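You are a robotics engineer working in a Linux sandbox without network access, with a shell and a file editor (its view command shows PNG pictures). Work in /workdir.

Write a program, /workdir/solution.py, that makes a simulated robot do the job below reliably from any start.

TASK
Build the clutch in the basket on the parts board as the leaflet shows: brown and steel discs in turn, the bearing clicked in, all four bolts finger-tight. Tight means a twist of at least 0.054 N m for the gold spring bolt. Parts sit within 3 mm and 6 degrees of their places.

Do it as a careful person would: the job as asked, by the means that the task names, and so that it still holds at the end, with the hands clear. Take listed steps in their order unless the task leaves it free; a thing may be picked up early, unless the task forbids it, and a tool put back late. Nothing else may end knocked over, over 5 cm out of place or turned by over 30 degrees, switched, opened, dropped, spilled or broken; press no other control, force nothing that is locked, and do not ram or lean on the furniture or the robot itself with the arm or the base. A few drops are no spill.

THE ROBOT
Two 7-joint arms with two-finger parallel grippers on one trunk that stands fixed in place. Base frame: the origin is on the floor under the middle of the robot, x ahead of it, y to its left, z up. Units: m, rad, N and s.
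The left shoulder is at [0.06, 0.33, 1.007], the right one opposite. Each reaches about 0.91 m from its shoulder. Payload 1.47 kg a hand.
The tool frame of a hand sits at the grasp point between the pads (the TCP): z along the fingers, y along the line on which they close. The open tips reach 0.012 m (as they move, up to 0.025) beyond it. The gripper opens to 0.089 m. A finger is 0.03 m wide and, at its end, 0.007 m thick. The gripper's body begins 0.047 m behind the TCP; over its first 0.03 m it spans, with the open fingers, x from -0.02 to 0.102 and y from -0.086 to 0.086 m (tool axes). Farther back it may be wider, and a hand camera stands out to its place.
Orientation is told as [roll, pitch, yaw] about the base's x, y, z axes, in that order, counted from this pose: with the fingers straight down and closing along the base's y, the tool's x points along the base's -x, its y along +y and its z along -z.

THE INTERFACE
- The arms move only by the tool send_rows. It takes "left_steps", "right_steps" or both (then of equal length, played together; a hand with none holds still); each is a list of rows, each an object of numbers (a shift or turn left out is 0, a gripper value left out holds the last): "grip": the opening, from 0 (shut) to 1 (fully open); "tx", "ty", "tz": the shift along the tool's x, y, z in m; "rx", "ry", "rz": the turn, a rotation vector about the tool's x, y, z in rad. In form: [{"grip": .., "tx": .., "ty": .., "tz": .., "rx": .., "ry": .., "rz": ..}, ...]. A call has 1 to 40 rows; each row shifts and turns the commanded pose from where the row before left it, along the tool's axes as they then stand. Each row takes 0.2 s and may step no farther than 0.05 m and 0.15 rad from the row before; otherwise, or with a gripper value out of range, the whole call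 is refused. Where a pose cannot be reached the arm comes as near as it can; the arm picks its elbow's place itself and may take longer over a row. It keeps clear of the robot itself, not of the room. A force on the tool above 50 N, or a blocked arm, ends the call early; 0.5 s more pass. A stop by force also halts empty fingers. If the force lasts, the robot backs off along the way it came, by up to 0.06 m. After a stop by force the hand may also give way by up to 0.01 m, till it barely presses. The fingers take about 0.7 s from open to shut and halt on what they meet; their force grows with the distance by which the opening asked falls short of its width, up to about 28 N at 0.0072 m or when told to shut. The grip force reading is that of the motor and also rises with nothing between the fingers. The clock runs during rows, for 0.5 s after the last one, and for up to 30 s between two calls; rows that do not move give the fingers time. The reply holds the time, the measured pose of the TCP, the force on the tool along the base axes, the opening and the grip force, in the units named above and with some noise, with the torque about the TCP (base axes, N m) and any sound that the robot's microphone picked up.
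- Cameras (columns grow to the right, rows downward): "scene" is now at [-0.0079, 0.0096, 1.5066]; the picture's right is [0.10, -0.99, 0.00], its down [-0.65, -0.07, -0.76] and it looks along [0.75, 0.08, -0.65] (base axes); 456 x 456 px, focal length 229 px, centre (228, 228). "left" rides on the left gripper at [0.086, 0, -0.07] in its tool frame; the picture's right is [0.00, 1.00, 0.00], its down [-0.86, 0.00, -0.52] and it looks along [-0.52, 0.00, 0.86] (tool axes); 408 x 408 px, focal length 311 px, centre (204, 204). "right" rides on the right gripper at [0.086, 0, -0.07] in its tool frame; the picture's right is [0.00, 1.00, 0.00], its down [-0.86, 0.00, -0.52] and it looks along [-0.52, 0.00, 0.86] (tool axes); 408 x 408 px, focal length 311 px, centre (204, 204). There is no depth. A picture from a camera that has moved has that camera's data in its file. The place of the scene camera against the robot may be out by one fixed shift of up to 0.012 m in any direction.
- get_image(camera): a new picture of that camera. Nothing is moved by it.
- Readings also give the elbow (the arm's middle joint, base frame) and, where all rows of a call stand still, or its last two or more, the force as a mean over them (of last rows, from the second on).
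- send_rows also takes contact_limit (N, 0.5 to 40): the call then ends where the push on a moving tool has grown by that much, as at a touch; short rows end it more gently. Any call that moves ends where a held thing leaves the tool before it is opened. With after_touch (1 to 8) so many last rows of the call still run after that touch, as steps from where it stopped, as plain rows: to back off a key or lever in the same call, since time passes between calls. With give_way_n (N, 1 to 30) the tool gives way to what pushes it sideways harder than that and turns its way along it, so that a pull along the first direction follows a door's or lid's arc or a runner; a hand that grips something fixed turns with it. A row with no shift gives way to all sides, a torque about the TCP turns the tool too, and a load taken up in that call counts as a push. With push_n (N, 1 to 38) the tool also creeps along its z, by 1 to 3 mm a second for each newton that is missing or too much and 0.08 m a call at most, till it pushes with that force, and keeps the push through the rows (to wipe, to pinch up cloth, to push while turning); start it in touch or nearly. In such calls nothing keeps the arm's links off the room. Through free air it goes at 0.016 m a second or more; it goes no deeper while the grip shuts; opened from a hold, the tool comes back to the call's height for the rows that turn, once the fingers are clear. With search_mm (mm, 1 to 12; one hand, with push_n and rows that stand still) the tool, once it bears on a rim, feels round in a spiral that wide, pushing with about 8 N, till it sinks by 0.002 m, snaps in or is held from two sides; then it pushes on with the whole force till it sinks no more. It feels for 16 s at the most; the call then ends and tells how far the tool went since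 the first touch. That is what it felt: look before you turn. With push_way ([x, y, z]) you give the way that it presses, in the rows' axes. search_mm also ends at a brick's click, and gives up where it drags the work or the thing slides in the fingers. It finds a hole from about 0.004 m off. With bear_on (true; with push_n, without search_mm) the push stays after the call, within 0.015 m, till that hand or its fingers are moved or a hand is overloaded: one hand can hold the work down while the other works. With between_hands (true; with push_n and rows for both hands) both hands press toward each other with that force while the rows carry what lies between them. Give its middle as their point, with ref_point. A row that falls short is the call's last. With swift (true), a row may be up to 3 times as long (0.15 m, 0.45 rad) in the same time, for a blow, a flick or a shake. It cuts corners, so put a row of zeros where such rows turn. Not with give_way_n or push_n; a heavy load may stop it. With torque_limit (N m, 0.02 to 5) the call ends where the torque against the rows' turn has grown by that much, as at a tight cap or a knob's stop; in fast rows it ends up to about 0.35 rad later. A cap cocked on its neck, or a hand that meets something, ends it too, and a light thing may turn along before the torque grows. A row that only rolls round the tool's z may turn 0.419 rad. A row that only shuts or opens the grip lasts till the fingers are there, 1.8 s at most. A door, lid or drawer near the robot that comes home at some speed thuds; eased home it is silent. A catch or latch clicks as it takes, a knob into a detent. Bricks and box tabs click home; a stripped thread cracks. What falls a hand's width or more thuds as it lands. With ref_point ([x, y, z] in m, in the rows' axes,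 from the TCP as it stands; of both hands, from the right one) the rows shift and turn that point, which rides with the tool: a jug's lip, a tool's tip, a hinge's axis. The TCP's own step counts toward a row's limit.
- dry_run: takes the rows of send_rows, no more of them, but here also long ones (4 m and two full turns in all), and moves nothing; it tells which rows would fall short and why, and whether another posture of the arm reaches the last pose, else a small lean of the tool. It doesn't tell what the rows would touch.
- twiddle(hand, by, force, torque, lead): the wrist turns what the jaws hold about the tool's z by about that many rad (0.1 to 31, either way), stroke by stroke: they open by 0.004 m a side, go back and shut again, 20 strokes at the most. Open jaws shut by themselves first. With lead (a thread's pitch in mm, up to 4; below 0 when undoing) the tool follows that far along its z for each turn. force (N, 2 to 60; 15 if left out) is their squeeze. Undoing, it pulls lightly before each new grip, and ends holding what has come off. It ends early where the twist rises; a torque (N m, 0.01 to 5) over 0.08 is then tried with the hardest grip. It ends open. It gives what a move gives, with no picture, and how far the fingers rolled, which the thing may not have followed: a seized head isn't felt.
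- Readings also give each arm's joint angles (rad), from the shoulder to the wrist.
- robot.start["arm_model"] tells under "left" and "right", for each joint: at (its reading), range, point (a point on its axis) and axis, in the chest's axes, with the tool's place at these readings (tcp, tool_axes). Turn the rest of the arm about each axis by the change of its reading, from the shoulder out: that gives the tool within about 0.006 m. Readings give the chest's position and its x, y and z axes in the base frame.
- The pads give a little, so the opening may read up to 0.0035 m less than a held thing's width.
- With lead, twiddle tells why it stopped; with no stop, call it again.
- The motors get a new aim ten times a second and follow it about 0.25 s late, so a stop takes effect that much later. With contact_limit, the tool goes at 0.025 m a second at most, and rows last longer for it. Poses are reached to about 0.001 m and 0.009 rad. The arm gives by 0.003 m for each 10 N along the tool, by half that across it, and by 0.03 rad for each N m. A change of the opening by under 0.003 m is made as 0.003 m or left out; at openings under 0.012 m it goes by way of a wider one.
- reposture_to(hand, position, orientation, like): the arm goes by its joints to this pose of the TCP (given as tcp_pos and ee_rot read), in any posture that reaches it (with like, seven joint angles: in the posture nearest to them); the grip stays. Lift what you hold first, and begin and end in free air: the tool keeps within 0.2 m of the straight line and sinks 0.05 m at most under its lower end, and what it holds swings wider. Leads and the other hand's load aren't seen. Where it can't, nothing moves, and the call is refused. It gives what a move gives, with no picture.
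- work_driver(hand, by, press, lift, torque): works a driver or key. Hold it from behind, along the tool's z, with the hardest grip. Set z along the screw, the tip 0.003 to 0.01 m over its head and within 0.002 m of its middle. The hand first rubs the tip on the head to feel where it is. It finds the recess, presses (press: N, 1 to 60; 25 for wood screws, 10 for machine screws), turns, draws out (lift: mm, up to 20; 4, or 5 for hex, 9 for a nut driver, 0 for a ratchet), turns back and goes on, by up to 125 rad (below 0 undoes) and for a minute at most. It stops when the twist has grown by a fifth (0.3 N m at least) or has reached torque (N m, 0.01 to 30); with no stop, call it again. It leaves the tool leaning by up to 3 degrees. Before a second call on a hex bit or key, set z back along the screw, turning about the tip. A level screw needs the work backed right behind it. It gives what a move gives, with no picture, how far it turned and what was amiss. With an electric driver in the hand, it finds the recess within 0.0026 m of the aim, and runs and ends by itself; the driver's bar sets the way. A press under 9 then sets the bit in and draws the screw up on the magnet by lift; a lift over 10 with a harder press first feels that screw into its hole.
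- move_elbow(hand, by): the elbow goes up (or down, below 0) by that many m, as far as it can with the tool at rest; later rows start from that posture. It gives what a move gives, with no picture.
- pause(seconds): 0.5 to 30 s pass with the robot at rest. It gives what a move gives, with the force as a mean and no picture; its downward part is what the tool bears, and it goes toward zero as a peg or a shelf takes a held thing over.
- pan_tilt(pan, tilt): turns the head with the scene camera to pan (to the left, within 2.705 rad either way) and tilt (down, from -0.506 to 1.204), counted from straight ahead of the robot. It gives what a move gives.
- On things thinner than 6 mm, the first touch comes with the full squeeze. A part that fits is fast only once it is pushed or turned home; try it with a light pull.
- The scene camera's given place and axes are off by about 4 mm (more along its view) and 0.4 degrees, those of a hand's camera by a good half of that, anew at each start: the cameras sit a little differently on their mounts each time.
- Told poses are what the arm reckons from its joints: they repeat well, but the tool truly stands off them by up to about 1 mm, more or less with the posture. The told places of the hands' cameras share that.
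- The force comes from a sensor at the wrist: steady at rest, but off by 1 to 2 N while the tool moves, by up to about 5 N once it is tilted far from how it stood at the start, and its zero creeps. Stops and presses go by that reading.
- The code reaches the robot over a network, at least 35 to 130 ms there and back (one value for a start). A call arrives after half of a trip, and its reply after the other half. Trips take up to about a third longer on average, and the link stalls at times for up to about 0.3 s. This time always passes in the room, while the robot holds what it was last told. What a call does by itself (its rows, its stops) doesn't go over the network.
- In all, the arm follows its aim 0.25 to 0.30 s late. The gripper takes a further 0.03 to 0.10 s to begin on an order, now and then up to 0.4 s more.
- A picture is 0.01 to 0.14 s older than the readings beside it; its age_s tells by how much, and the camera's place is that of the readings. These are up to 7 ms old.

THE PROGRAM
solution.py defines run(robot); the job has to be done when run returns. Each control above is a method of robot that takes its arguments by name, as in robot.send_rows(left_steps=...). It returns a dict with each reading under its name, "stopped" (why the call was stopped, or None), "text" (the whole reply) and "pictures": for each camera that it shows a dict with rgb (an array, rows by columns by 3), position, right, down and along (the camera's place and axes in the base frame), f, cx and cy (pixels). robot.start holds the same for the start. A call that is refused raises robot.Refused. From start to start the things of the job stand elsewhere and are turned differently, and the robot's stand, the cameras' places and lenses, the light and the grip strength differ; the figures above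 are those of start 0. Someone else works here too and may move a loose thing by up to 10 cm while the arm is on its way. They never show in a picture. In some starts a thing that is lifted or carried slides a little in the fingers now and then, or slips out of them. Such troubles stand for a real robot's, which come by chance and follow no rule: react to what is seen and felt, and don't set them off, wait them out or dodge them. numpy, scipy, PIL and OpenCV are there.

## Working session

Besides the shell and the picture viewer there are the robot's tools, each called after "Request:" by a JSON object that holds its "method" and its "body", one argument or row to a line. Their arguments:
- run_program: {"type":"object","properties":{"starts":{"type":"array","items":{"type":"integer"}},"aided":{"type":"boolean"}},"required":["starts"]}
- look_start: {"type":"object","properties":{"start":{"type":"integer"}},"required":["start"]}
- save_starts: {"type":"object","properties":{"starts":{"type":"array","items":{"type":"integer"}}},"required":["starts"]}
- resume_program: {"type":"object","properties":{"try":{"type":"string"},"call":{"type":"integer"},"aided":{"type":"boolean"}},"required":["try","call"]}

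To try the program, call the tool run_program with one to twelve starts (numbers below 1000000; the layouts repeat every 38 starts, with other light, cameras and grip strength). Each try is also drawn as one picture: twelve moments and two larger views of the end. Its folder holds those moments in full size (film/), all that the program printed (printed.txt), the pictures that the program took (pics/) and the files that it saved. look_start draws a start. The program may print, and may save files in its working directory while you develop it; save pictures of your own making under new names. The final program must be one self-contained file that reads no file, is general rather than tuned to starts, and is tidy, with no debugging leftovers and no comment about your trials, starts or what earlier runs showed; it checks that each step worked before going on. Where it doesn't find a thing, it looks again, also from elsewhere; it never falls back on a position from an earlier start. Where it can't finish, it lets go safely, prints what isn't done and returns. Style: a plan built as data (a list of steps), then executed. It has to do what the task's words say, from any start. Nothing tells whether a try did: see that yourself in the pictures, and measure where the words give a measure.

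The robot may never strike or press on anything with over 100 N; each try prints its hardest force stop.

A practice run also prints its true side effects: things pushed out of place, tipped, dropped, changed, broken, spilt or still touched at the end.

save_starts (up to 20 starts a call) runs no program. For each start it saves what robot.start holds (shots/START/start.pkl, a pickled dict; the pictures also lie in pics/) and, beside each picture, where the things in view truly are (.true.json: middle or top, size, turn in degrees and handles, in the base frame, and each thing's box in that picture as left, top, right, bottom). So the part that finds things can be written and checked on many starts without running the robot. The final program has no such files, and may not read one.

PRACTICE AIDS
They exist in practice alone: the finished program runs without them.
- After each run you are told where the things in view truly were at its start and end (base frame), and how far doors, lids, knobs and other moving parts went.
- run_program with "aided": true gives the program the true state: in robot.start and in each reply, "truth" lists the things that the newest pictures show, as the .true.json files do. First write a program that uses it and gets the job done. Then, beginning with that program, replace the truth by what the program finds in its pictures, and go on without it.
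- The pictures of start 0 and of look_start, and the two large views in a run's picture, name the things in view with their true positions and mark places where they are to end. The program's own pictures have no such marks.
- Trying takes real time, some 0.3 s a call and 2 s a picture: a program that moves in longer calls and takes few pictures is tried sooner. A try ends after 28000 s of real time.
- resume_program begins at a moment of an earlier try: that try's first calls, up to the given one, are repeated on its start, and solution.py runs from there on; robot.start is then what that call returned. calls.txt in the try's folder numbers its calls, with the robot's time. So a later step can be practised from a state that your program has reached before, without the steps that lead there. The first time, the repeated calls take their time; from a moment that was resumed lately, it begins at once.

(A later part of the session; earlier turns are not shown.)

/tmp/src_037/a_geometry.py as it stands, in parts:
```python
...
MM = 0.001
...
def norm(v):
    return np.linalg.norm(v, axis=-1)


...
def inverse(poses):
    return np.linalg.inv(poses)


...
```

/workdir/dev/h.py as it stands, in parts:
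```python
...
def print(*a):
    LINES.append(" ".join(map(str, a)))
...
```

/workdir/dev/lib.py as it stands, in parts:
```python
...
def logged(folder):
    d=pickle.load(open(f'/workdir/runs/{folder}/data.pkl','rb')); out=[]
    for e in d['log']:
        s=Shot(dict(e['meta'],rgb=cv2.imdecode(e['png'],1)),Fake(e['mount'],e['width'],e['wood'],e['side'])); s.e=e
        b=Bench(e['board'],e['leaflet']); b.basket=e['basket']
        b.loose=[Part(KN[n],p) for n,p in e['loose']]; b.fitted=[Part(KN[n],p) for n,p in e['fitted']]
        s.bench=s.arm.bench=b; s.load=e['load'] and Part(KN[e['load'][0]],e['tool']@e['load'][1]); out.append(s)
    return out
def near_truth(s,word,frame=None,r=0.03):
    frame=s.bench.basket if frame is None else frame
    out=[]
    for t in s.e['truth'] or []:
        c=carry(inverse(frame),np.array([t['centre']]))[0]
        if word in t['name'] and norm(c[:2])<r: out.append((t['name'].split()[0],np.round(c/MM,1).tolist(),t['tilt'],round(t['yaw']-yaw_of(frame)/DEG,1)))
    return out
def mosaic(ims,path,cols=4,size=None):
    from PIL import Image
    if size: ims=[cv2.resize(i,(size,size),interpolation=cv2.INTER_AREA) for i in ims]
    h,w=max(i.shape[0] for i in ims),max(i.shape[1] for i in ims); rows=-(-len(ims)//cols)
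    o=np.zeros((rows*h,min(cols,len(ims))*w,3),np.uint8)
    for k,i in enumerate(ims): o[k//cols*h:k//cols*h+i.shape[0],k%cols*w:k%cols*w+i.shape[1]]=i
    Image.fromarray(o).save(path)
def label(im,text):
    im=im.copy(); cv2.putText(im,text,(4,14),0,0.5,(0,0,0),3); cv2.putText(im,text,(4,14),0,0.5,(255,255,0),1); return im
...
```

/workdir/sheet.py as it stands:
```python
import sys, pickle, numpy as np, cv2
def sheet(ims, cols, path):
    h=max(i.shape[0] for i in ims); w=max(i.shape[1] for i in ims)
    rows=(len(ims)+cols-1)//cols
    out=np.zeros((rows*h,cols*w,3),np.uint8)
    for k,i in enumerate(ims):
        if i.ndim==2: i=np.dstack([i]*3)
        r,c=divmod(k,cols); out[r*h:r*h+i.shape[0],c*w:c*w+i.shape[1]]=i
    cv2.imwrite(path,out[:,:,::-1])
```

Request:
{"method": "run_program", "body": {
  "starts": [1907,1912,1902,1916,1917,1924,1927,1928,1934,1936,1906,1911],
  "aided": true
}}

```text
start 1907: the program ran to its end; ended at 2292 s after 1109 calls; force stops 0; side effects: none; picture: runs/038_start1907/film.png
truly, at the start (base frame, m): brown friction disc middle [0.607, 0.298, 0.81], turned -90.0 degrees; steel clutch disc middle [0.751, 0.298, 0.805], turned -90.0 degrees; brown friction disc middle [0.643, 0.298, 0.81], turned -90.0 degrees; steel clutch disc middle [0.787, 0.298, 0.805], turned -90.0 degrees; brown friction disc middle [0.679, 0.298, 0.81], turned -90.0 degrees; steel clutch disc middle [0.823, 0.298, 0.805], turned -90.0 degrees; brown friction disc middle [0.715, 0.298, 0.81], turned -90.0 degrees; four-cup pressure plate middle [0.785, -0.09, 0.765], turned -90.0 degrees; red clutch spring middle [0.576, -0.042, 0.766], turned -98.0 degrees; red clutch spring middle [0.598, 0.066, 0.766], turned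 -34.0 degrees; gold spring bolt middle [0.663, -0.016, 0.763], turned 77.0 degrees; gold spring bolt middle [0.611, -0.016, 0.763], turned 78.0 degrees; clutch basket with hub middle [0.725, 0.09, 0.782], turned -90.0 degrees; clutch parts board middle [0.715, 0.06, 0.758], turned -90.0 degrees
truly, at the end (base frame, m): brown friction disc middle [0.723, 0.09, 0.789], turned 46.0 degrees; brown friction disc middle [0.724, 0.091, 0.784], turned 46.0 degrees; four-cup pressure plate middle [0.723, 0.091, 0.791], turned -89.0 degrees; red clutch spring middle [0.704, 0.071, 0.794], turned -140.0 degrees; red clutch spring middle [0.742, 0.11, 0.794], turned 170.0 degrees; red clutch spring middle [0.703, 0.109, 0.794], turned -48.0 degrees; red clutch spring middle [0.742, 0.072, 0.794], turned -73.0 degrees; black lifter pin middle [0.723, 0.09, 0.808], turned 128.0 degrees; gold spring bolt middle [0.705, 0.071, 0.808], turned 47.0 degrees; gold spring bolt middle [0.704, 0.11, 0.808], turned -123.0 degrees; gold spring bolt middle [0.742, 0.11, 0.808], turned 108.0 degrees; gold spring bolt middle [0.743, 0.072, 0.808], turned -8.0 degrees; blue release bearing middle [0.723, 0.091, 0.802], turned 46.0 degrees
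23 lifter pin  c1108 t2283  -10.2 g14.0 T44.5 g0.0 T61.7 | [ 0.4 -0.3 -0.2] t0 y128

start 1912: the program ran to its end; ended at 766 s after 417 calls; force stops 0; side effects: cl friction is still touched; picture: runs/038_start1912/film.png
truly, at the start (base frame, m): brown friction disc middle [0.407, 0.248, 0.81], turned -90.0 degrees; steel clutch disc middle [0.551, 0.248, 0.805], turned -90.0 degrees; brown friction disc middle [0.443, 0.248, 0.81], turned -90.0 degrees; steel clutch disc middle [0.587, 0.248, 0.805], turned -90.0 degrees; brown friction disc middle [0.479, 0.248, 0.81], turned -90.0 degrees; steel clutch disc middle [0.623, 0.248, 0.805], turned -90.0 degrees; brown friction disc middle [0.515, 0.248, 0.81], turned -90.0 degrees; four-cup pressure plate middle [0.551, -0.13, 0.765], turned 175.0 degrees; red clutch spring middle [0.682, 0.121, 0.749], turned 90.0 degrees; red clutch spring middle [0.346, -0.092, 0.754], turned 4.0 degrees; red clutch spring middle [0.352, 0.033, 0.754], turned 179.0 degrees; red clutch spring middle [0.402, -0.319, 0.754], turned 32.0 degrees; black lifter pin middle [0.575, -0.295, 0.761], turned -124.0 degrees; gold spring bolt middle [0.431, -0.012, 0.763], turned -49.0 degrees; gold spring bolt middle [0.68, -0.195, 0.751], turned -26.0 degrees; gold spring bolt middle [0.335, -0.029, 0.751], turned -123.0 degrees
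truly, at the end (base frame, m): brown friction disc middle [0.407, 0.248, 0.81], turned -90.0 degrees; steel clutch disc middle [0.55, 0.001, 0.778], turned 167.0 degrees; brown friction disc middle [0.441, 0.248, 0.81], turned -91.0 degrees; steel clutch disc middle [0.587, 0.248, 0.806], turned -90.0 degrees; brown friction disc middle [0.522, 0.038, 0.89], turned -156.0 degrees; steel clutch disc middle [0.623, 0.248, 0.806], turned -90.0 degrees; brown friction disc middle [0.55, 0.002, 0.775], turned -180.0 degrees; four-cup pressure plate middle [0.551, -0.13, 0.765], turned 175.0 degrees; red clutch spring middle [0.346, -0.092, 0.754], turned 4.0 degrees; red clutch spring middle [0.352, 0.033, 0.754], turned 179.0 degrees; red clutch spring middle [0.402, -0.319, 0.754], turned 32.0 degrees; gold spring bolt middle [0.431, -0.012, 0.763], turned -49.0 degrees; gold spring bolt middle [0.335, -0.029, 0.751], turned -123.0 degrees; clutch basket with hub middle [0.551, 0.002, 0.782], turned -90.0 degrees; clutch parts board middle [0.515, 0.01, 0.758], turned -90.0 degrees; clutch leaflet middle [0.821, -0.015, 0.873], turned -86.0 degrees
3 brown disc 2 FAILED c417 t766  -102.7 g2.8 -25.6 g17.9 | [ -4.   -2.1 109.5] t165 y-156

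start 1902: the program ran to its end; ended at 2143 s after 989 calls; force stops 0; side effects: none; picture: runs/038_start1902/film.png
truly, at the start (base frame, m): brown friction disc middle [0.407, 0.248, 0.81], turned -90.0 degrees; steel clutch disc middle [0.551, 0.248, 0.805], turned -90.0 degrees; brown friction disc middle [0.443, 0.248, 0.81], turned -90.0 degrees; steel clutch disc middle [0.587, 0.248, 0.805], turned -90.0 degrees; brown friction disc middle [0.479, 0.248, 0.81], turned -90.0 degrees; steel clutch disc middle [0.623, 0.248, 0.805], turned -90.0 degrees; brown friction disc middle [0.515, 0.248, 0.81], turned -90.0 degrees; four-cup pressure plate middle [0.585, -0.14, 0.765], turned -90.0 degrees; red clutch spring middle [0.385, -0.159, 0.766], turned -63.0 degrees; red clutch spring middle [0.67, -0.098, 0.754], turned -12.0 degrees; red clutch spring middle [0.464, -0.182, 0.766], turned -179.0 degrees; red clutch spring middle [0.564, -0.33, 0.754], turned 23.0 degrees; black lifter pin middle [0.481, -0.309, 0.761], turned 10.0 degrees; gold spring bolt middle [0.395, 0.034, 0.763], turned 127.0 degrees; gold spring bolt middle [0.72, -0.24, 0.751], turned 67.0 degrees; gold spring bolt middle [0.517, -0.061, 0.763], turned -166.0 degrees
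truly, at the end (base frame, m): four-cup pressure plate middle [0.526, 0.04, 0.791], turned -90.0 degrees; black lifter pin middle [0.526, 0.04, 0.808], turned 55.0 degrees
23 lifter pin  c988 t2135  -10.1 g13.6 T51.1 T51.5 T51.4 T43.4 g0.0 T63.8 | [ 0.6 -0.2  1.1] t0 y55

start 1916: the program ran to its end; ended at 2124 s after 1042 calls; force stops 0; side effects: none; picture: runs/038_start1916/film.png
truly, at the start (base frame, m): brown friction disc middle [0.457, 0.248, 0.81], turned -90.0 degrees; steel clutch disc middle [0.601, 0.248, 0.805], turned -90.0 degrees; brown friction disc middle [0.493, 0.248, 0.81], turned -90.0 degrees; steel clutch disc middle [0.637, 0.248, 0.805], turned -90.0 degrees; brown friction disc middle [0.529, 0.248, 0.81], turned -90.0 degrees; steel clutch disc middle [0.673, 0.248, 0.805], turned -90.0 degrees; brown friction disc middle [0.565, 0.248, 0.81], turned -90.0 degrees; four-cup pressure plate middle [0.635, -0.14, 0.765], turned -90.0 degrees; red clutch spring middle [0.745, -0.233, 0.754], turned -104.0 degrees; red clutch spring middle [0.442, -0.136, 0.766], turned 25.0 degrees; red clutch spring middle [0.501, -0.072, 0.766], turned 43.0 degrees; red clutch spring middle [0.402, -0.317, 0.754], turned 146.0 degrees; black lifter pin middle [0.578, -0.348, 0.749], turned 24.0 degrees; gold spring bolt middle [0.7, 0.112, 0.763], turned 163.0 degrees; gold spring bolt middle [0.43, -0.199, 0.763], turned -109.0 degrees; gold spring bolt middle [0.588, -0.233, 0.763], turned -71.0 degrees
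truly, at the end (base frame, m): four-cup pressure plate middle [0.574, 0.041, 0.791], turned 0.0 degrees; black lifter pin middle [0.574, 0.04, 0.808], turned 63.0 degrees; gold spring bolt middle [0.556, 0.06, 0.808], turned -14.0 degrees
23 lifter pin  c1041 t2116  T-13.2 g14.0 T11.0 T-1.2 g13.6 T-1.7 -11.1 g13.6 T44.8 g0.0 T63.4 | [-0.8 -0.3  0.8] t0 y63

start 1917: the program ran to its end; ended at 2369 s after 1122 calls; force stops 0; side effects: none; picture: runs/038_start1917/film.png
truly, at the start (base frame, m): brown friction disc middle [0.407, 0.348, 0.81], turned -90.0 degrees; steel clutch disc middle [0.551, 0.348, 0.805], turned -90.0 degrees; brown friction disc middle [0.443, 0.348, 0.81], turned -90.0 degrees; steel clutch disc middle [0.587, 0.348, 0.805], turned -90.0 degrees; brown friction disc middle [0.479, 0.348, 0.81], turned -90.0 degrees; steel clutch disc middle [0.623, 0.348, 0.805], turned -90.0 degrees; brown friction disc middle [0.515, 0.348, 0.81], turned -90.0 degrees; four-cup pressure plate middle [0.585, -0.04, 0.765], turned -90.0 degrees; red clutch spring middle [0.678, 0.189, 0.754], turned 55.0 degrees; red clutch spring middle [0.668, 0.025, 0.754], turned 67.0 degrees; red clutch spring middle [0.357, -0.17, 0.749], turned -92.0 degrees; black lifter pin middle [0.556, -0.241, 0.747], turned -178.0 degrees; gold spring bolt middle [0.432, 0.105, 0.763], turned -105.0 degrees; gold spring bolt middle [0.357, -0.101, 0.751], turned 13.0 degrees; gold spring bolt middle [0.452, 0.061, 0.763], turned 105.0 degrees; gold spring bolt middle [0.472, -0.176, 0.763], turned -172.0 degrees
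truly, at the end (base frame, m): brown friction disc middle [0.524, 0.14, 0.789], turned 0.0 degrees; brown friction disc middle [0.524, 0.139, 0.784], turned 0.0 degrees; four-cup pressure plate middle [0.523, 0.14, 0.791], turned 90.0 degrees; gold spring bolt middle [0.505, 0.159, 0.808], turned -53.0 degrees; gold spring bolt middle [0.505, 0.121, 0.808], turned -137.0 degrees
23 lifter pin  c1121 t2361  T-13.4 g13.6 T-2.0 -11.2 g14.0 T44.3 g0.0 T63.1 | [0.3 0.8 0.7] t0 y-47

start 1924: the program ran to its end; ended at 2569 s after 1283 calls; force stops 0; side effects: none; picture: runs/038_start1924/film.png
truly, at the start (base frame, m): brown friction disc middle [0.507, 0.398, 0.81], turned -90.0 degrees; steel clutch disc middle [0.651, 0.398, 0.805], turned -90.0 degrees; brown friction disc middle [0.543, 0.398, 0.81], turned -90.0 degrees; steel clutch disc middle [0.687, 0.398, 0.805], turned -90.0 degrees; brown friction disc middle [0.579, 0.398, 0.81], turned -90.0 degrees; steel clutch disc middle [0.723, 0.398, 0.805], turned -90.0 degrees; brown friction disc middle [0.615, 0.398, 0.81], turned -90.0 degrees; four-cup pressure plate middle [0.672, -0.008, 0.765], turned 87.0 degrees; red clutch spring middle [0.56, 0.076, 0.766], turned -172.0 degrees; red clutch spring middle [0.452, -0.059, 0.749], turned 89.0 degrees; red clutch spring middle [0.59, -0.052, 0.766], turned -90.0 degrees; red clutch spring middle [0.653, -0.177, 0.754], turned 48.0 degrees; black lifter pin middle [0.797, -0.137, 0.749], turned 170.0 degrees; gold spring bolt middle [0.453, 0.144, 0.751], turned -93.0 degrees; gold spring bolt middle [0.466, 0.22, 0.751], turned 98.0 degrees; gold spring bolt middle [0.516, 0.097, 0.763], turned -33.0 degrees
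truly, at the end (base frame, m): brown friction disc middle [0.625, 0.19, 0.789], turned 135.0 degrees; brown friction disc middle [0.625, 0.19, 0.784], turned 45.0 degrees; brown friction disc middle [0.625, 0.19, 0.78], turned 180.0 degrees; four-cup pressure plate middle [0.626, 0.19, 0.791], turned 0.0 degrees; red clutch spring middle [0.606, 0.172, 0.794], turned -134.0 degrees; red clutch spring middle [0.645, 0.171, 0.794], turned -21.0 degrees; red clutch spring middle [0.607, 0.209, 0.794], turned -151.0 degrees; red clutch spring middle [0.645, 0.209, 0.794], turned 139.0 degrees; black lifter pin middle [0.626, 0.19, 0.808], turned 4.0 degrees; gold spring bolt middle [0.606, 0.171, 0.808], turned 44.0 degrees; gold spring bolt middle [0.606, 0.209, 0.808], turned 107.0 degrees; gold spring bolt middle [0.644, 0.209, 0.808], turned -3.0 degrees; gold spring bolt middle [0.644, 0.171, 0.808], turned 65.0 degrees; blue release bearing middle [0.626, 0.19, 0.802], turned -64.0 degrees
23 lifter pin  c1280 t2561  T-12.6 g14.1 T14.1 T-0.9 g14.1 T-1.2 -11.7 g13.6 T44.8 g0.0 T63.3 | [1.  0.6 0.9] t0 y4

start 1927: the program ran to its end; ended at 886 s after 532 calls; force stops 0; side effects: none; picture: runs/038_start1927/film.png
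truly, at the start (base frame, m): brown friction disc middle [0.557, 0.298, 0.81], turned -90.0 degrees; steel clutch disc middle [0.701, 0.298, 0.805], turned -90.0 degrees; brown friction disc middle [0.593, 0.298, 0.81], turned -90.0 degrees; steel clutch disc middle [0.737, 0.298, 0.805], turned -90.0 degrees; brown friction disc middle [0.629, 0.298, 0.81], turned -90.0 degrees; steel clutch disc middle [0.773, 0.298, 0.805], turned -90.0 degrees; brown friction disc middle [0.665, 0.298, 0.81], turned -90.0 degrees; four-cup pressure plate middle [0.749, -0.105, 0.765], turned -134.0 degrees; red clutch spring middle [0.604, -0.119, 0.766], turned 114.0 degrees; red clutch spring middle [0.569, 0.021, 0.766], turned -142.0 degrees; red clutch spring middle [0.529, -0.135, 0.766], turned -119.0 degrees; red clutch spring middle [0.568, -0.283, 0.749], turned 0.0 degrees; black lifter pin middle [0.539, -0.218, 0.761], turned -95.0 degrees; gold spring bolt middle [0.627, -0.054, 0.763], turned -5.0 degrees; gold spring bolt middle [0.496, -0.177, 0.751], turned -180.0 degrees; gold spring bolt middle [0.502, 0.011, 0.751], turned 5.0 degrees
truly, at the end (base frame, m): brown friction disc middle [0.675, 0.091, 0.789], turned 0.0 degrees; brown friction disc middle [0.675, 0.09, 0.784], turned 45.0 degrees; brown friction disc middle [0.674, 0.091, 0.78], turned -180.0 degrees; four-cup pressure plate middle [0.675, 0.091, 0.791], turned 180.0 degrees; red clutch spring middle [0.604, -0.119, 0.766], turned 114.0 degrees; red clutch spring middle [0.569, 0.021, 0.766], turned -142.0 degrees; red clutch spring middle [0.529, -0.135, 0.766], turned -119.0 degrees; red clutch spring middle [0.568, -0.283, 0.749], turned 0.0 degrees; black lifter pin middle [0.539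, -0.218, 0.761], turned -95.0 degrees; gold spring bolt middle [0.627, -0.054, 0.763], turned -5.0 degrees; gold spring bolt middle [0.496, -0.177, 0.751], turned -180.0 degrees; gold spring bolt middle [0.502, 0.011, 0.751], turned 5.0 degrees; gold spring bolt middle [0.62, -0.255, 0.763], turned 155.0 degrees; blue release bearing middle [0.665, 0.09, 0.808], turned -16.0 degrees; clutch basket with hub middle [0.675, 0.09, 0.782], turned -90.0 degrees; clutch parts board middle [0.665, 0.06, 0.758], turned -90.0 degrees
9 bearing FAILED c532 t885  T-2.0 g25.5 T-1.8 T-1.9 g25.5 |

start 1928: the program ran to its end; ended at 2332 s after 1130 calls; force stops 0; side effects: none; picture: runs/038_start1928/film.png
truly, at the start (base frame, m): brown friction disc middle [0.507, 0.298, 0.81], turned -90.0 degrees; steel clutch disc middle [0.651, 0.298, 0.805], turned -90.0 degrees; brown friction disc middle [0.543, 0.298, 0.81], turned -90.0 degrees; steel clutch disc middle [0.687, 0.298, 0.805], turned -90.0 degrees; brown friction disc middle [0.579, 0.298, 0.81], turned -90.0 degrees; steel clutch disc middle [0.723, 0.298, 0.805], turned -90.0 degrees; brown friction disc middle [0.615, 0.298, 0.81], turned -90.0 degrees; four-cup pressure plate middle [0.687, -0.122, 0.765], turned -143.0 degrees; red clutch spring middle [0.532, 0.06, 0.766], turned -115.0 degrees; red clutch spring middle [0.449, 0.077, 0.754], turned -39.0 degrees; red clutch spring middle [0.454, -0.021, 0.754], turned -21.0 degrees; red clutch spring middle [0.727, -0.271, 0.754], turned -61.0 degrees; black lifter pin middle [0.554, -0.237, 0.761], turned -110.0 degrees; gold spring bolt middle [0.573, -0.183, 0.763], turned 43.0 degrees; gold spring bolt middle [0.527,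 0.019, 0.763], turned -11.0 degrees; gold spring bolt middle [0.736, -0.002, 0.763], turned -165.0 degrees
truly, at the end (base frame, m): four-cup pressure plate middle [0.625, 0.093, 0.791], turned -90.0 degrees; black lifter pin middle [0.625, 0.093, 0.808], turned -125.0 degrees; gold spring bolt middle [0.606, 0.111, 0.808], turned 47.0 degrees; gold spring bolt middle [0.644, 0.073, 0.808], turned -106.0 degrees
23 lifter pin  c1127 t2321  -11.1 g13.9 T44.8 g0.0 T65.0 | [-0.1 -0.4  0.7] t0 y-125

start 1934: the program ran to its end; ended at 2239 s after 1118 calls; force stops 0; side effects: none; picture: runs/038_start1934/film.png
truly, at the start (base frame, m): brown friction disc middle [0.457, 0.248, 0.81], turned -90.0 degrees; steel clutch disc middle [0.601, 0.248, 0.805], turned -90.0 degrees; brown friction disc middle [0.493, 0.248, 0.81], turned -90.0 degrees; steel clutch disc middle [0.637, 0.248, 0.805], turned -90.0 degrees; brown friction disc middle [0.529, 0.248, 0.81], turned -90.0 degrees; steel clutch disc middle [0.673, 0.248, 0.805], turned -90.0 degrees; brown friction disc middle [0.565, 0.248, 0.81], turned -90.0 degrees; four-cup pressure plate middle [0.643, -0.118, 0.765], turned -139.0 degrees; red clutch spring middle [0.484, 0.05, 0.766], turned -108.0 degrees; red clutch spring middle [0.73, 0.074, 0.754], turned -39.0 degrees; red clutch spring middle [0.43, -0.177, 0.766], turned -24.0 degrees; red clutch spring middle [0.622, -0.289, 0.766], turned -1.0 degrees; black lifter pin middle [0.57, -0.349, 0.747], turned 117.0 degrees; gold spring bolt middle [0.504, -0.13, 0.763], turned -118.0 degrees; gold spring bolt middle [0.434, 0.018, 0.763], turned -150.0 degrees; gold spring bolt middle [0.667, -0.226, 0.763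], turned -112.0 degrees
truly, at the end (base frame, m): four-cup pressure plate middle [0.574, 0.041, 0.791], turned 90.0 degrees; red clutch spring middle [0.556, 0.06, 0.794], turned -91.0 degrees; black lifter pin middle [0.574, 0.041, 0.808], turned -136.0 degrees; gold spring bolt middle [0.556, 0.06, 0.808], turned -74.0 degrees; gold spring bolt middle [0.556, 0.022, 0.808], turned -91.0 degrees; gold spring bolt middle [0.594, 0.06, 0.808], turned 148.0 degrees
23 lifter pin  c1117 t2231  T-13.2 g14.0 T-1.8 -11.3 g14.0 T44.4 g0.0 T62.9 | [-0.6 -0.2  0.4] t0 y-136

start 1936: the program ran to its end; ended at 2213 s after 1042 calls; force stops 0; side effects: none; picture: runs/038_start1936/film.png
truly, at the start (base frame, m): brown friction disc middle [0.557, 0.398, 0.81], turned -90.0 degrees; steel clutch disc middle [0.701, 0.398, 0.805], turned -90.0 degrees; brown friction disc middle [0.593, 0.398, 0.81], turned -90.0 degrees; steel clutch disc middle [0.737, 0.398, 0.805], turned -90.0 degrees; brown friction disc middle [0.629, 0.398, 0.81], turned -90.0 degrees; steel clutch disc middle [0.773, 0.398, 0.805], turned -90.0 degrees; brown friction disc middle [0.665, 0.398, 0.81], turned -90.0 degrees; four-cup pressure plate middle [0.718, -0.039, 0.765], turned -87.0 degrees; red clutch spring middle [0.567, 0.243, 0.766], turned 23.0 degrees; red clutch spring middle [0.502, -0.016, 0.749], turned -90.0 degrees; red clutch spring middle [0.532, -0.18, 0.754], turned 119.0 degrees; black lifter pin middle [0.715, -0.146, 0.761], turned 82.0 degrees; gold spring bolt middle [0.811, 0.239, 0.751], turned -81.0 degrees; gold spring bolt middle [0.533, 0.19, 0.763], turned -171.0 degrees; gold spring bolt middle [0.496, 0.212, 0.751],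 turned -76.0 degrees; gold spring bolt middle [0.795, -0.174, 0.751], turned -106.0 degrees
truly, at the end (base frame, m): brown friction disc middle [0.674, 0.19, 0.789], turned 45.0 degrees; brown friction disc middle [0.674, 0.19, 0.784], turned 0.0 degrees; brown friction disc middle [0.675, 0.19, 0.78], turned 180.0 degrees; four-cup pressure plate middle [0.675, 0.189, 0.791], turned 90.0 degrees; red clutch spring middle [0.694, 0.17, 0.794], turned 66.0 degrees; red clutch spring middle [0.655, 0.209, 0.794], turned -167.0 degrees; red clutch spring middle [0.694, 0.208, 0.794], turned -47.0 degrees; red clutch spring middle [0.655, 0.171, 0.794], turned 29.0 degrees; black lifter pin middle [0.675, 0.189, 0.808], turned -173.0 degrees; gold spring bolt middle [0.693, 0.171, 0.808], turned -92.0 degrees; gold spring bolt middle [0.655, 0.171, 0.808], turned -133.0 degrees; gold spring bolt middle [0.694, 0.209, 0.808], turned -106.0 degrees; gold spring bolt middle [0.655, 0.209, 0.808], turned -151.0 degrees; blue release bearing middle [0.675, 0.189, 0.802], turned -37.0 degrees
23 lifter pin  c1039 t2206  -12.0 g14.0 T44.3 g0.0 T63.3 | [ 0.3 -0.8  0.9] t0 y-173

start 1906: the program ran to its end; ended at 2318 s after 1049 calls; force stops 0; side effects: none; picture: runs/038_start1906/film.png
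truly, at the start (base frame, m): brown friction disc middle [0.557, 0.348, 0.81], turned -90.0 degrees; steel clutch disc middle [0.701, 0.348, 0.805], turned -90.0 degrees; brown friction disc middle [0.593, 0.348, 0.81], turned -90.0 degrees; steel clutch disc middle [0.737, 0.348, 0.805], turned -90.0 degrees; brown friction disc middle [0.629, 0.348, 0.81], turned -90.0 degrees; steel clutch disc middle [0.773, 0.348, 0.805], turned -90.0 degrees; brown friction disc middle [0.665, 0.348, 0.81], turned -90.0 degrees; four-cup pressure plate middle [0.769, -0.023, 0.765], turned 167.0 degrees; red clutch spring middle [0.529, -0.13, 0.766], turned -146.0 degrees; red clutch spring middle [0.808, -0.226, 0.754], turned 86.0 degrees; black lifter pin middle [0.666, -0.167, 0.761], turned 25.0 degrees; gold spring bolt middle [0.761, -0.127, 0.763], turned -73.0 degrees; gold spring bolt middle [0.612, 0.039, 0.763], turned -47.0 degrees; gold spring bolt middle [0.538, -0.229, 0.751], turned 129.0 degrees; blue release bearing middle [0.82, -0.145, 0.744], turned 28.0 degrees
truly, at the end (base frame, m): brown friction disc middle [0.675, 0.142, 0.789], turned 45.0 degrees; brown friction disc middle [0.675, 0.142, 0.784], turned 1.0 degrees; brown friction disc middle [0.676, 0.142, 0.78], turned -179.0 degrees; four-cup pressure plate middle [0.676, 0.142, 0.791], turned 90.0 degrees; red clutch spring middle [0.656, 0.161, 0.794], turned 72.0 degrees; red clutch spring middle [0.695, 0.161, 0.794], turned 24.0 degrees; red clutch spring middle [0.656, 0.123, 0.794], turned 124.0 degrees; red clutch spring middle [0.695, 0.123, 0.794], turned 64.0 degrees; black lifter pin middle [0.676, 0.142, 0.808], turned 56.0 degrees; gold spring bolt middle [0.694, 0.161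, 0.808], turned -28.0 degrees; gold spring bolt middle [0.694, 0.123, 0.808], turned -58.0 degrees; gold spring bolt middle [0.656, 0.122, 0.808], turned -77.0 degrees; gold spring bolt middle [0.656, 0.161, 0.808], turned 167.0 degrees; blue release bearing middle [0.676, 0.142, 0.802], turned -62.0 degrees
23 lifter pin  c1046 t2309  -6.7 g13.7 T47.0 g0.0 T63.4 | [0.9 0.5 0.5] t0 y56

start 1911: the program ran to its end; ended at 1521 s after 911 calls; force stops 0; side effects: none; picture: runs/038_start1911/film.png
truly, at the start (base frame, m): brown friction disc middle [0.557, 0.348, 0.81], turned -90.0 degrees; steel clutch disc middle [0.701, 0.348, 0.805], turned -90.0 degrees; brown friction disc middle [0.593, 0.348, 0.81], turned -90.0 degrees; steel clutch disc middle [0.737, 0.348, 0.805], turned -90.0 degrees; brown friction disc middle [0.629, 0.348, 0.81], turned -90.0 degrees; steel clutch disc middle [0.773, 0.348, 0.805], turned -90.0 degrees; brown friction disc middle [0.665, 0.348, 0.81], turned -90.0 degrees; four-cup pressure plate middle [0.712, -0.007, 0.765], turned 179.0 degrees; red clutch spring middle [0.57, 0.141, 0.766], turned -109.0 degrees; red clutch spring middle [0.499, 0.014, 0.754], turned 44.0 degrees; red clutch spring middle [0.545, 0.204, 0.766], turned 149.0 degrees; red clutch spring middle [0.74, -0.2, 0.766], turned 33.0 degrees; black lifter pin middle [0.796, -0.228, 0.75], turned -19.0 degrees; gold spring bolt middle [0.502, 0.09, 0.751], turned 40.0 degrees; gold spring bolt middle [0.498, -0.059, 0.751], turned -62.0 degrees; gold spring bolt middle [0.639, -0.144, 0.763], turned 131.0 degrees
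truly, at the end (base frame, m): brown friction disc middle [0.676, 0.14, 0.789], turned 0.0 degrees; brown friction disc middle [0.676, 0.14, 0.78], turned 0.0 degrees; steel clutch disc middle [0.676, 0.139, 0.786], turned 167.0 degrees; four-cup pressure plate middle [0.676, 0.14, 0.791], turned -180.0 degrees; red clutch spring middle [0.695, 0.159, 0.794], turned -30.0 degrees; red clutch spring middle [0.657, 0.159, 0.794], turned 28.0 degrees; red clutch spring middle [0.657, 0.12, 0.794], turned 159.0 degrees; red clutch spring middle [0.696, 0.121, 0.794], turned 92.0 degrees; gold spring bolt middle [0.502, 0.09, 0.751], turned 40.0 degrees; gold spring bolt middle [0.641, 0.145, 0.803], turned -156.0 degrees; gold spring bolt middle [0.695, 0.159, 0.808], turned 67.0 degrees; blue release bearing middle [0.676, 0.14, 0.802], turned 14.0 degrees; clutch basket with hub middle [0.676, 0.14, 0.782], turned -90.0 degrees; clutch parts board middle [0.665, 0.11, 0.758], turned -90.0 degrees; clutch leaflet middle [0.978, 0.128, 0.873], turned -100.0 degrees
18 tightening bolt 2 FAILED c911 t1521  T65.2 -54.5 T54.8 -54.8 -54.7 T54.5 T54.6 -54.8 -54.7 -54.3 -54.9 -54.6 -54.9 -54.8 -54.8 |
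```

```bash
cd /workdir; for s in 1912 1927 1911; do echo == $s; cut -c1-200 runs/038_start$s/log.txt | grep -v "twist at the wrist\|^   ! .*send_rows  heard" | tail -14; done; echo; for s in 1907 1902 1916 1917 1924 1928 1934 1936 1906; do echo == $s;  cut -c1-150 runs/038_start$s/log.txt | grep -v "^[0-9]* \|twist at the wrist\|^   ! .*send_rows  heard\|   move"; done
```

```text
== 1912
0 finding the parts  c77 t117  | 
1 brown disc 1  c131 t205  -102.2 g2.8 -72.2 -39.7 g81.7 -40.3 | [-1.  -0.4  0.3] t0 y180
2 steel disc 1  c160 t253  -98.2 g1.6 -44.8 | [ 0.  -1.1  0.8] t0 y166
   ! 176 send_rows stopped in row 17 (left hand): the held thing left the tool; 
brown disc 2: the left arm was stopped: the held thing left the tool
brown disc 2: the brown disc isn't to be seen
   found brown disc [-44, 114, 21] t19 after 8 shots (from #62) err 0.7 true t20
   take [-44, 114, 21] t19: left EDGE tool t19 cost 3.8 z22.1
brown disc 2: the basket isn't where it was
brown disc 2: the basket isn't where it was
brown disc 2: the basket isn't where it was
3 brown disc 2 FAILED c417 t766  -102.7 g2.8 -25.6 g17.9 | [ -4.   -2.1 109.5] t165 y-156
== 1927
5 brown disc 3  c289 t474  -103.1 g2.9 -68.5 -39.7 g81.6 -39.7 | [ 0.1 -0.4 -0.5] t0 y45
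6 steel disc 3  c318 t520  -96.7 g1.5 -55.2 | [ 0.2 -0.6  0.4] t180 y-76
7 brown disc 4  c368 t598  -102.6 g2.9 -69.3 -41.3 g80.3 -40.3 | [0.1 0.5 0.1] t0 y-1
8 pressure plate  c419 t696  -19.2 g32.3 T31.8 g0.0 T49.8 | [ 0.4  0.5 -0.4] t0 y180
   move bearing tilt 0: right lean 0 w26 tools 0/0 -> 0
   ! 481 send_rows stopped in row 7 (left hand): the held thing left the tool;  
bearing: the left arm was stopped: the held thing left the tool
   move bearing tilt 95: left lean 0 w27 tools 0/0 -> ROUGH
bearing: the bearing is no longer where it was
   move bearing tilt 90: left lean 0 w8 tools 0/0 -> ROUGH
bearing: the bearing is no longer where it was
   move bearing tilt 90: left lean -30 w26 tools 61/30 -> 0
bearing: the bearing is no longer where it was
9 bearing FAILED c532 t885  T-2.0 g25.5 T-1.8 T-1.9 g25.5 | 
== 1911
tightening bolt 2: the bolt isn't tight
   ! 853 twiddle the jaws are shut, and hold nothing 
   ! 858 twiddle the jaws are shut, and hold nothing 
   ! 863 twiddle the jaws are shut, and hold nothing 
   ! 868 twiddle the jaws are shut, and hold nothing 
   ! 873 twiddle the jaws are shut, and hold nothing 
tightening bolt 2: the bolt isn't tight
   ! 887 twiddle the jaws are shut, and hold nothing 
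   ! 892 twiddle the jaws are shut, and hold nothing 
   ! 897 twiddle the jaws are shut, and hold nothing 
   ! 902 twiddle the jaws are shut, and hold nothing 
   ! 907 twiddle the jaws are shut, and hold nothing 
tightening bolt 2: the bolt isn't tight
18 tightening bolt 2 FAILED c911 t1521  T65.2 -54.5 T54.8 -54.8 -54.7 T54.5 T54.6 -54.8 -54.7 -54.3 -54.9 -54.6 -54.9 -54.8 -54.8 | 

== 1907
== 1902
== 1916
== 1917
== 1924
brown disc 3: the brown disc is no longer where it was
brown disc 3: the brown disc isn't to be seen
pressure plate: the left arm was stopped: the held thing left the tool
== 1928
bearing: the right arm was stopped: the held thing left the tool
spring 4: the right arm was stopped: the held thing left the tool
tightening bolt 4: the bolt isn't tight
== 1934
brown disc 3: the left arm was stopped: the held thing left the tool
== 1936
== 1906
```

```bash
cd /workdir && grep -v "^   ! .*send_rows  heard" runs/038_start1911/log.txt | cut -c1-200 | sed -n '/^15 bolt/,/tight$/p' | head -20;  grep -v "^   ! .*send_rows  heard" runs/038_start1928/log.txt | cut -c1-200 | sed -n '/^20 /,/^22 /p'; cat > /tmp/q.py <<'E'
exec(open('/workdir/dev/lib.py').read())
S=logged('038_start1912'); last=None
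for i,s in enumerate(S):
    t=[t for t in s.e['truth'] or [] if 'basket' in t['name']]
    if t:
        c=np.round(np.array(t[0]['centre'])*1000)
        if last is None or norm(c-last)>1.5: print(i,s.e['tag'],s.e['call'],c,t[0]['yaw'],np.round(s.bench.basket[:3,3]*1000))
        last=c
    elif last is not None and i<32: print(i,'no basket',s.e['tag'],s.e['call'])
print(len(S))
ims=[label(np.uint8(s.rgb),'1912 %d %s'%(i,s.e['tag'][:14])) for i,s in enumerate(S) if i in (21,22,23,24,len(S)-1)]
S=logged('038_start1927')
for i,s in enumerate(S):
    if 'bearing'==s.e['step']: print(i,s.e['tag'],s.e['call'],near_truth(s,'bearing',r=0.1))
ims+=[label(np.uint8(s.rgb),'1927 %d %s'%(i,s.e['tag'][:14])) for i,s in list(enumerate(S))[-3:]]
mosaic(ims,'/workdir/v/a.png',4,380)
E
python3 /tmp/q.py
```

```text
15 bolt 1  c730 t1126  -18.0 g10.0 T50.4 g0.0 T71.4 | [ 0.8  0.7 -0.3] t0 y105
   ! 743 twiddle the twist at the wrist rose to the torque asked for 
16 tightening bolt 1  c748 t1289  T63.2 T57.1 | [ 0.6  0.8 -0.4] t0 y67
   move bolt tilt 66: right lean -30 w20 tools 36/30 -> seat
17 bolt 2  c808 t1380  T2.0 g20.0 T50.0 g0.0 T71.8 | [1.  0.6 1.2] t61 y83
   ! 819 twiddle the grip shut on nothing 
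   ! 824 twiddle the jaws are shut, and hold nothing 
   ! 829 twiddle the jaws are shut, and hold nothing 
   ! 834 twiddle the jaws are shut, and hold nothing 
   ! 839 twiddle the jaws are shut, and hold nothing 
tightening bolt 2: the bolt isn't tight
20 tightening bolt 3  c930 t1835  T65.0 T58.7 | [-0.5 -1.6 -0.1] t0 y-106
   move bolt tilt 180: right lean 165 w6 tools 15/43 -> 122
   move bolt tilt 123: right lean 105 w20 tools 20/45 -> 60
   move bolt tilt 59: right lean 0 w10 tools 59/0 -> seat
21 bolt 4  c1030 t2006  -11.9 g5.3 T13.7 T0.3 g19.9 T-0.2 -2.2 g11.3 T55.4 T56.8 T50.6 g0.0 T72.9 | [ 0.2 -1.   0.2] t0 y47
   ! 1043 twiddle the twist at the wrist rose to the torque asked for 
   ! 1048 twiddle the twist at the wrist rose to the torque asked for 
   ! 1053 twiddle the twist at the wrist rose to the torque asked for 
   ! 1058 twiddle the twist at the wrist rose to the torque asked for 
   ! 1063 twiddle the twist at the wrist rose to the torque asked for 
tightening bolt 4: the bolt isn't tight
   ! 1077 twiddle the twist at the wrist rose to the torque asked for 
22 tightening bolt 4  c1082 t2260  T65.1 T59.3 T58.9 T59.3 T58.9 T59.0 T58.5 | [-0.2 -1.5 -0. ] t0 y47
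5 calibrate<get_bearings 29 [525.  40. 782.] -90.0 [525.  40. 754.]
7 no basket calibrate<get_bearings 37
13 no basket look<tour 69
14 no basket look<tour 73
27 no basket look<search_disc 191
71 lay_disc<fit_disc 403 [551.   2. 782.] -90.0 [525.  40. 754.]
74
50 look<inspect 427 []
51 look<inspect 431 []
52 take<fit_part 436 []
53 look<inspect 455 []
54 look<inspect 459 []
55 look<take 467 []
56 take<fit_part 472 []
57 look<inspect 489 [('blue', [-9.6, -0.5, 53.9], 180, np.float64(-16.1))]
58 look<inspect 493 [('blue', [-9.6, -0.5, 53.9], 180, np.float64(-16.1))]
59 take<fit_part 498 [('blue', [-9.6, -0.5, 53.9], 180, np.float64(-16.1))]
60 look<inspect 505 [('blue', [-9.6, -0.5, 53.9], 180, np.float64(-16.1))]
61 look<inspect 509 [('blue', [-9.6, -0.5, 53.9], 180, np.float64(-16.1))]
62 take<fit_part 514 [('blue', [-9.6, -0.5, 53.9], 180, np.float64(-16.1))]
63 look<inspect 521 [('blue', [-9.6, -0.5, 53.9], 180, np.float64(-16.1))]
64 look<inspect 525 [('blue', [-9.6, -0.5, 53.9], 180, np.float64(-16.1))]
65 take<fit_part 530 []
```

View /workdir/v/a.png

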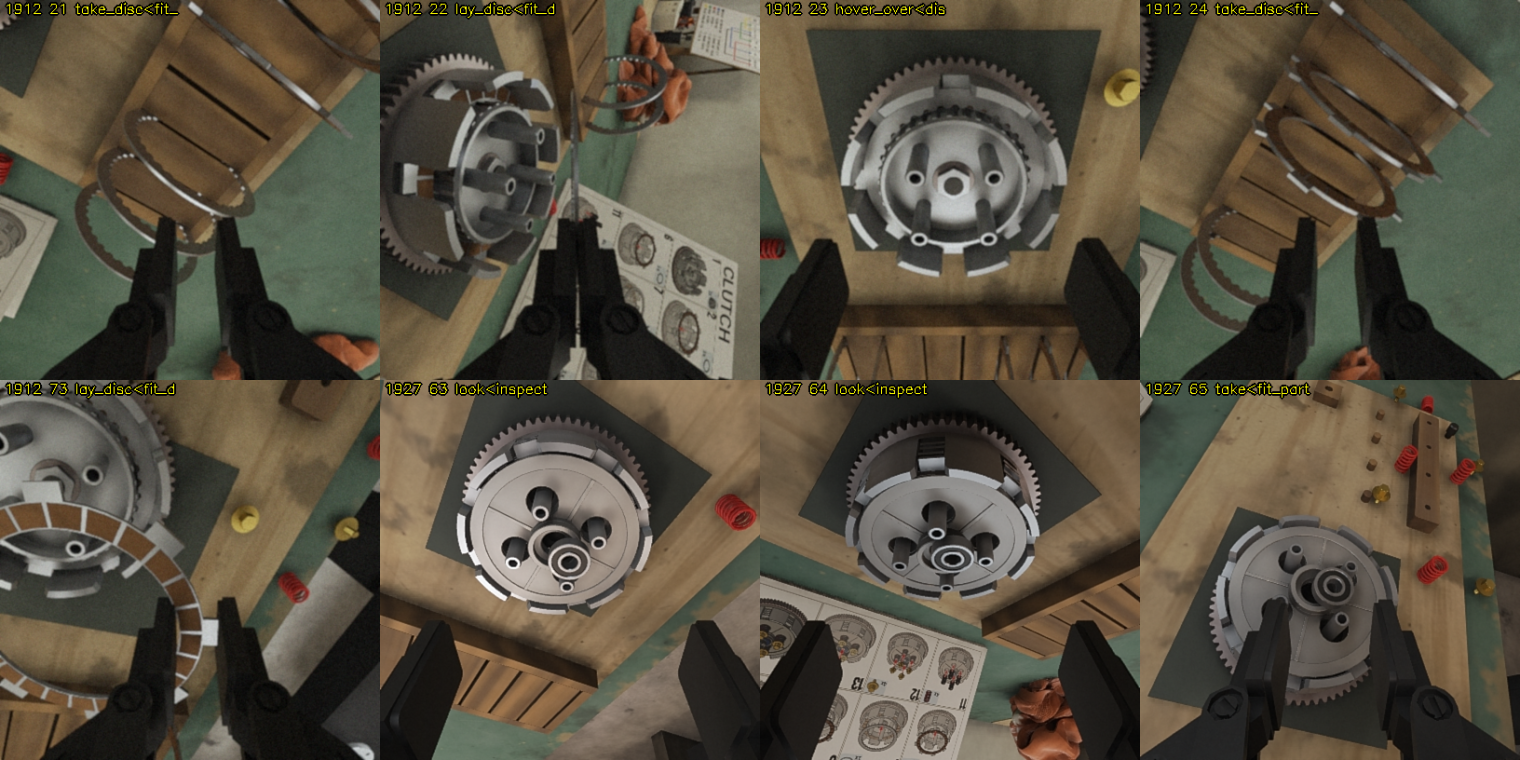

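```bash
cd /workdir && grep -v "^   ! .*send_rows  heard" runs/038_start1924/log.txt | cut -c1-200 | sed -n '/^4 steel/,/^8 /p'; grep heard runs/038_start1912/log.txt | tail -5; sed -n '388,404p' runs/038_start1912/calls.txt | tr '\n' ';'; cat > /tmp/q.py <<'E'
exec(open('/workdir/dev/lib.py').read())
S=logged('038_start1912')
for i in 68,69,70,71:
    s=S[i]; print(i,s.e['tag'],s.e['call'],np.round((inverse(s.bench.basket)@s.e['tool'])[:3,3]/MM),np.round(s.e['tool'][:3,2],2),np.round(s.e['tool'][:3,1],2),near_truth(s,'basket',r=0.1),near_truth(s,'brown',r=0.16))
ims=[label(np.uint8(S[i].rgb),'1912 %d'%i) for i in (69,70,71)]
S=logged('038_start1924')
k=[i for i,s in enumerate(S) if s.e['step']=='brown disc 3']
for i in k[:2]+k[-6:]: print(i,S[i].e['tag'],S[i].e['call'],near_truth(S[i],'brown',S[i].bench.board,r=0.4))
ims+=[label(np.uint8(S[k[0]].rgb),'1924 %d'%k[0])]
mosaic(ims,'/workdir/v/a.png',4,380)
E
python3 /tmp/q.py | sed 's/np.float64//g' | cut -c1-330
```

```text
4 steel disc 2  c229 t362  -97.2 g1.6 -49.4 | [-0.2 -1.1 -0.1] t0 y167
brown disc 3: the brown disc is no longer where it was
brown disc 3: the brown disc isn't to be seen
5 brown disc 3  c477 t835  -102.0 g2.9 -68.2 -40.0 g81.6 -40.1 | [-0.5 -0.3 -0.4] t0 y45
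6 steel disc 3  c507 t881  -98.1 g1.6 -55.8 | [-0.4 -0.   0.7] t0 y-15
7 brown disc 4  c555 t952  -101.9 g2.9 -71.8 -40.6 g81.6 -40.7 | [-0.3 -0.3  0.2] t0 y135
   ! 575 send_rows stopped in row 3 (left hand): the held thing left the tool;  
pressure plate: the left arm was stopped: the held thing left the tool
8 pressure plate  c621 t1035  -17.0 g32.3 -18.0 g32.3 T37.4 g0.0 T49.9 | [ 0.6 -0.2 -0.2] t0 y0
388 737.2 s send_rows;389 738.2 s pause;390 738.3 s get_image;391 739.3 s pause;392 740.1 s send_rows;393 741.0 s send_rows;394 741.9 s send_rows;395 743.0 s pause;396 743.8 s send_rows;397 745.1 s send_rows;398 746.1 s send_rows;399 747.6 s send_rows;400 749.5 s send_rows;401 750.6 s pause;402 750.6 s get_image;403 751.8 s pause;404 753.5 s send_rows;68 look<search_disc 382 [-10. 125. 139.] [-0.06 -0.02 -1.  ] [ 0.34 -0.94 -0.  ] [('clutch', [0.0, -0.1, 28.1], 0, (-90.2))] [('brown', [-43.7, 113.0, 22.1], 160, (-180.2)), ('brown', [-1.0, -0.1, 21.1], 0, (179.8))]
69 look<search_disc 386 [-38.  77. 139.] [-0.01  0.06 -1.  ] [-0.98 -0.18  0.  ] [('clutch', [0.0, -0.1, 28.1], 0, (-90.2))] [('brown', [-43.7, 113.0, 22.1], 160, (-180.2)), ('brown', [-1.0, -0.1, 21.1], 0, (179.8))]
70 take_disc<fit_disc 391 [-81.  93. 104.] [-0.19  0.27 -0.94] [-0.98 -0.01  0.2 ] [('clutch', [0.0, -0.1, 28.1], 0, (-90.2))] [('brown', [-43.7, 113.0, 22.1], 160, (-180.2)), ('brown', [-1.0, -0.1, 21.1], 0, (179.8))]
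71 lay_disc<fit_disc 403 [-46. -19. 123.] [-0.17 -0.06 -0.98] [-0.91 -0.38  0.18] [('clutch', [25.9, -38.2, 28.1], 0, (-90.2))] [('brown', [-3.0, -1.1, 92.1], 165, (-156.2)), ('brown', [24.9, -38.2, 21.1], 0, (-180.2))]
32 take_disc<fit_disc 234 [('brown', [-118.3, 207.8, 56.2], 90, (-90.0)), ('brown', [-82.3, 207.8, 56.2], 90, (-90.0)), ('brown', [-0.4, 0.7, 26.2], 0, (-180.0)), ('brown', [-0.4, -0.3, 21.2], 0, (-180.0))]
33 lay_disc<fit_disc 248 [('brown', [-118.3, 207.8, 56.2], 90, (-90.0)), ('brown', [-1.4, 0.7, 105.2], 22, (21.0)), ('brown', [-0.4, 0.7, 26.2], 0, (-180.0)), ('brown', [-0.4, -0.3, 21.2], 0, (-180.0))]
75 look<search_disc 440 [('brown', [-118.3, 207.8, 56.2], 90, (-90.0)), ('brown', [-0.4, 6.7, 46.2], 0, (22.0)), ('brown', [-0.4, 0.7, 26.2], 0, (-180.0)), ('brown', [-0.4, -0.3, 21.2], 0, (-180.0))]
76 look<search_disc 445 [('brown', [-118.3, 207.8, 56.2], 90, (-90.0)), ('brown', [-0.4, 6.7, 46.2], 0, (22.0)), ('brown', [-0.4, 0.7, 26.2], 0, (-180.0)), ('brown', [-0.4, -0.3, 21.2], 0, (-180.0))]
77 look<search_disc 449 [('brown', [-118.3, 207.8, 56.2], 90, (-90.0)), ('brown', [-0.4, 6.7, 46.2], 0, (22.0)), ('brown', [-0.4, 0.7, 26.2], 0, (-180.0)), ('brown', [-0.4, -0.3, 21.2], 0, (-180.0))]
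78 hover_over<disc_in_basket 456 [('brown', [-118.3, 207.8, 56.2], 90, (-90.0)), ('brown', [-0.4, 6.7, 46.2], 0, (22.0)), ('brown', [-0.4, 0.7, 26.2], 0, (-180.0)), ('brown', [-0.4, -0.3, 21.2], 0, (-180.0))]
79 take_disc<fit_disc 460 [('brown', [-118.3, 207.8, 56.2], 90, (-90.0)), ('brown', [-0.4, 6.7, 46.2], 0, (22.0)), ('brown', [-0.4, 0.7, 26.2], 0, (-180.0)), ('brown', [-0.4, -0.3, 21.2], 0, (-180.0))]
80 hover_over<disc_in_basket 477 [('brown', [-118.3, 207.8, 56.2], 90, (-90.0)), ('brown', [-0.4, -0.3, 30.2], 0, (45.0)), ('brown', [-0.4, 0.7, 26.2], 0, (-180.0)), ('brown', [-0.4, -0.3, 21.2], 0, (-180.0))]
```

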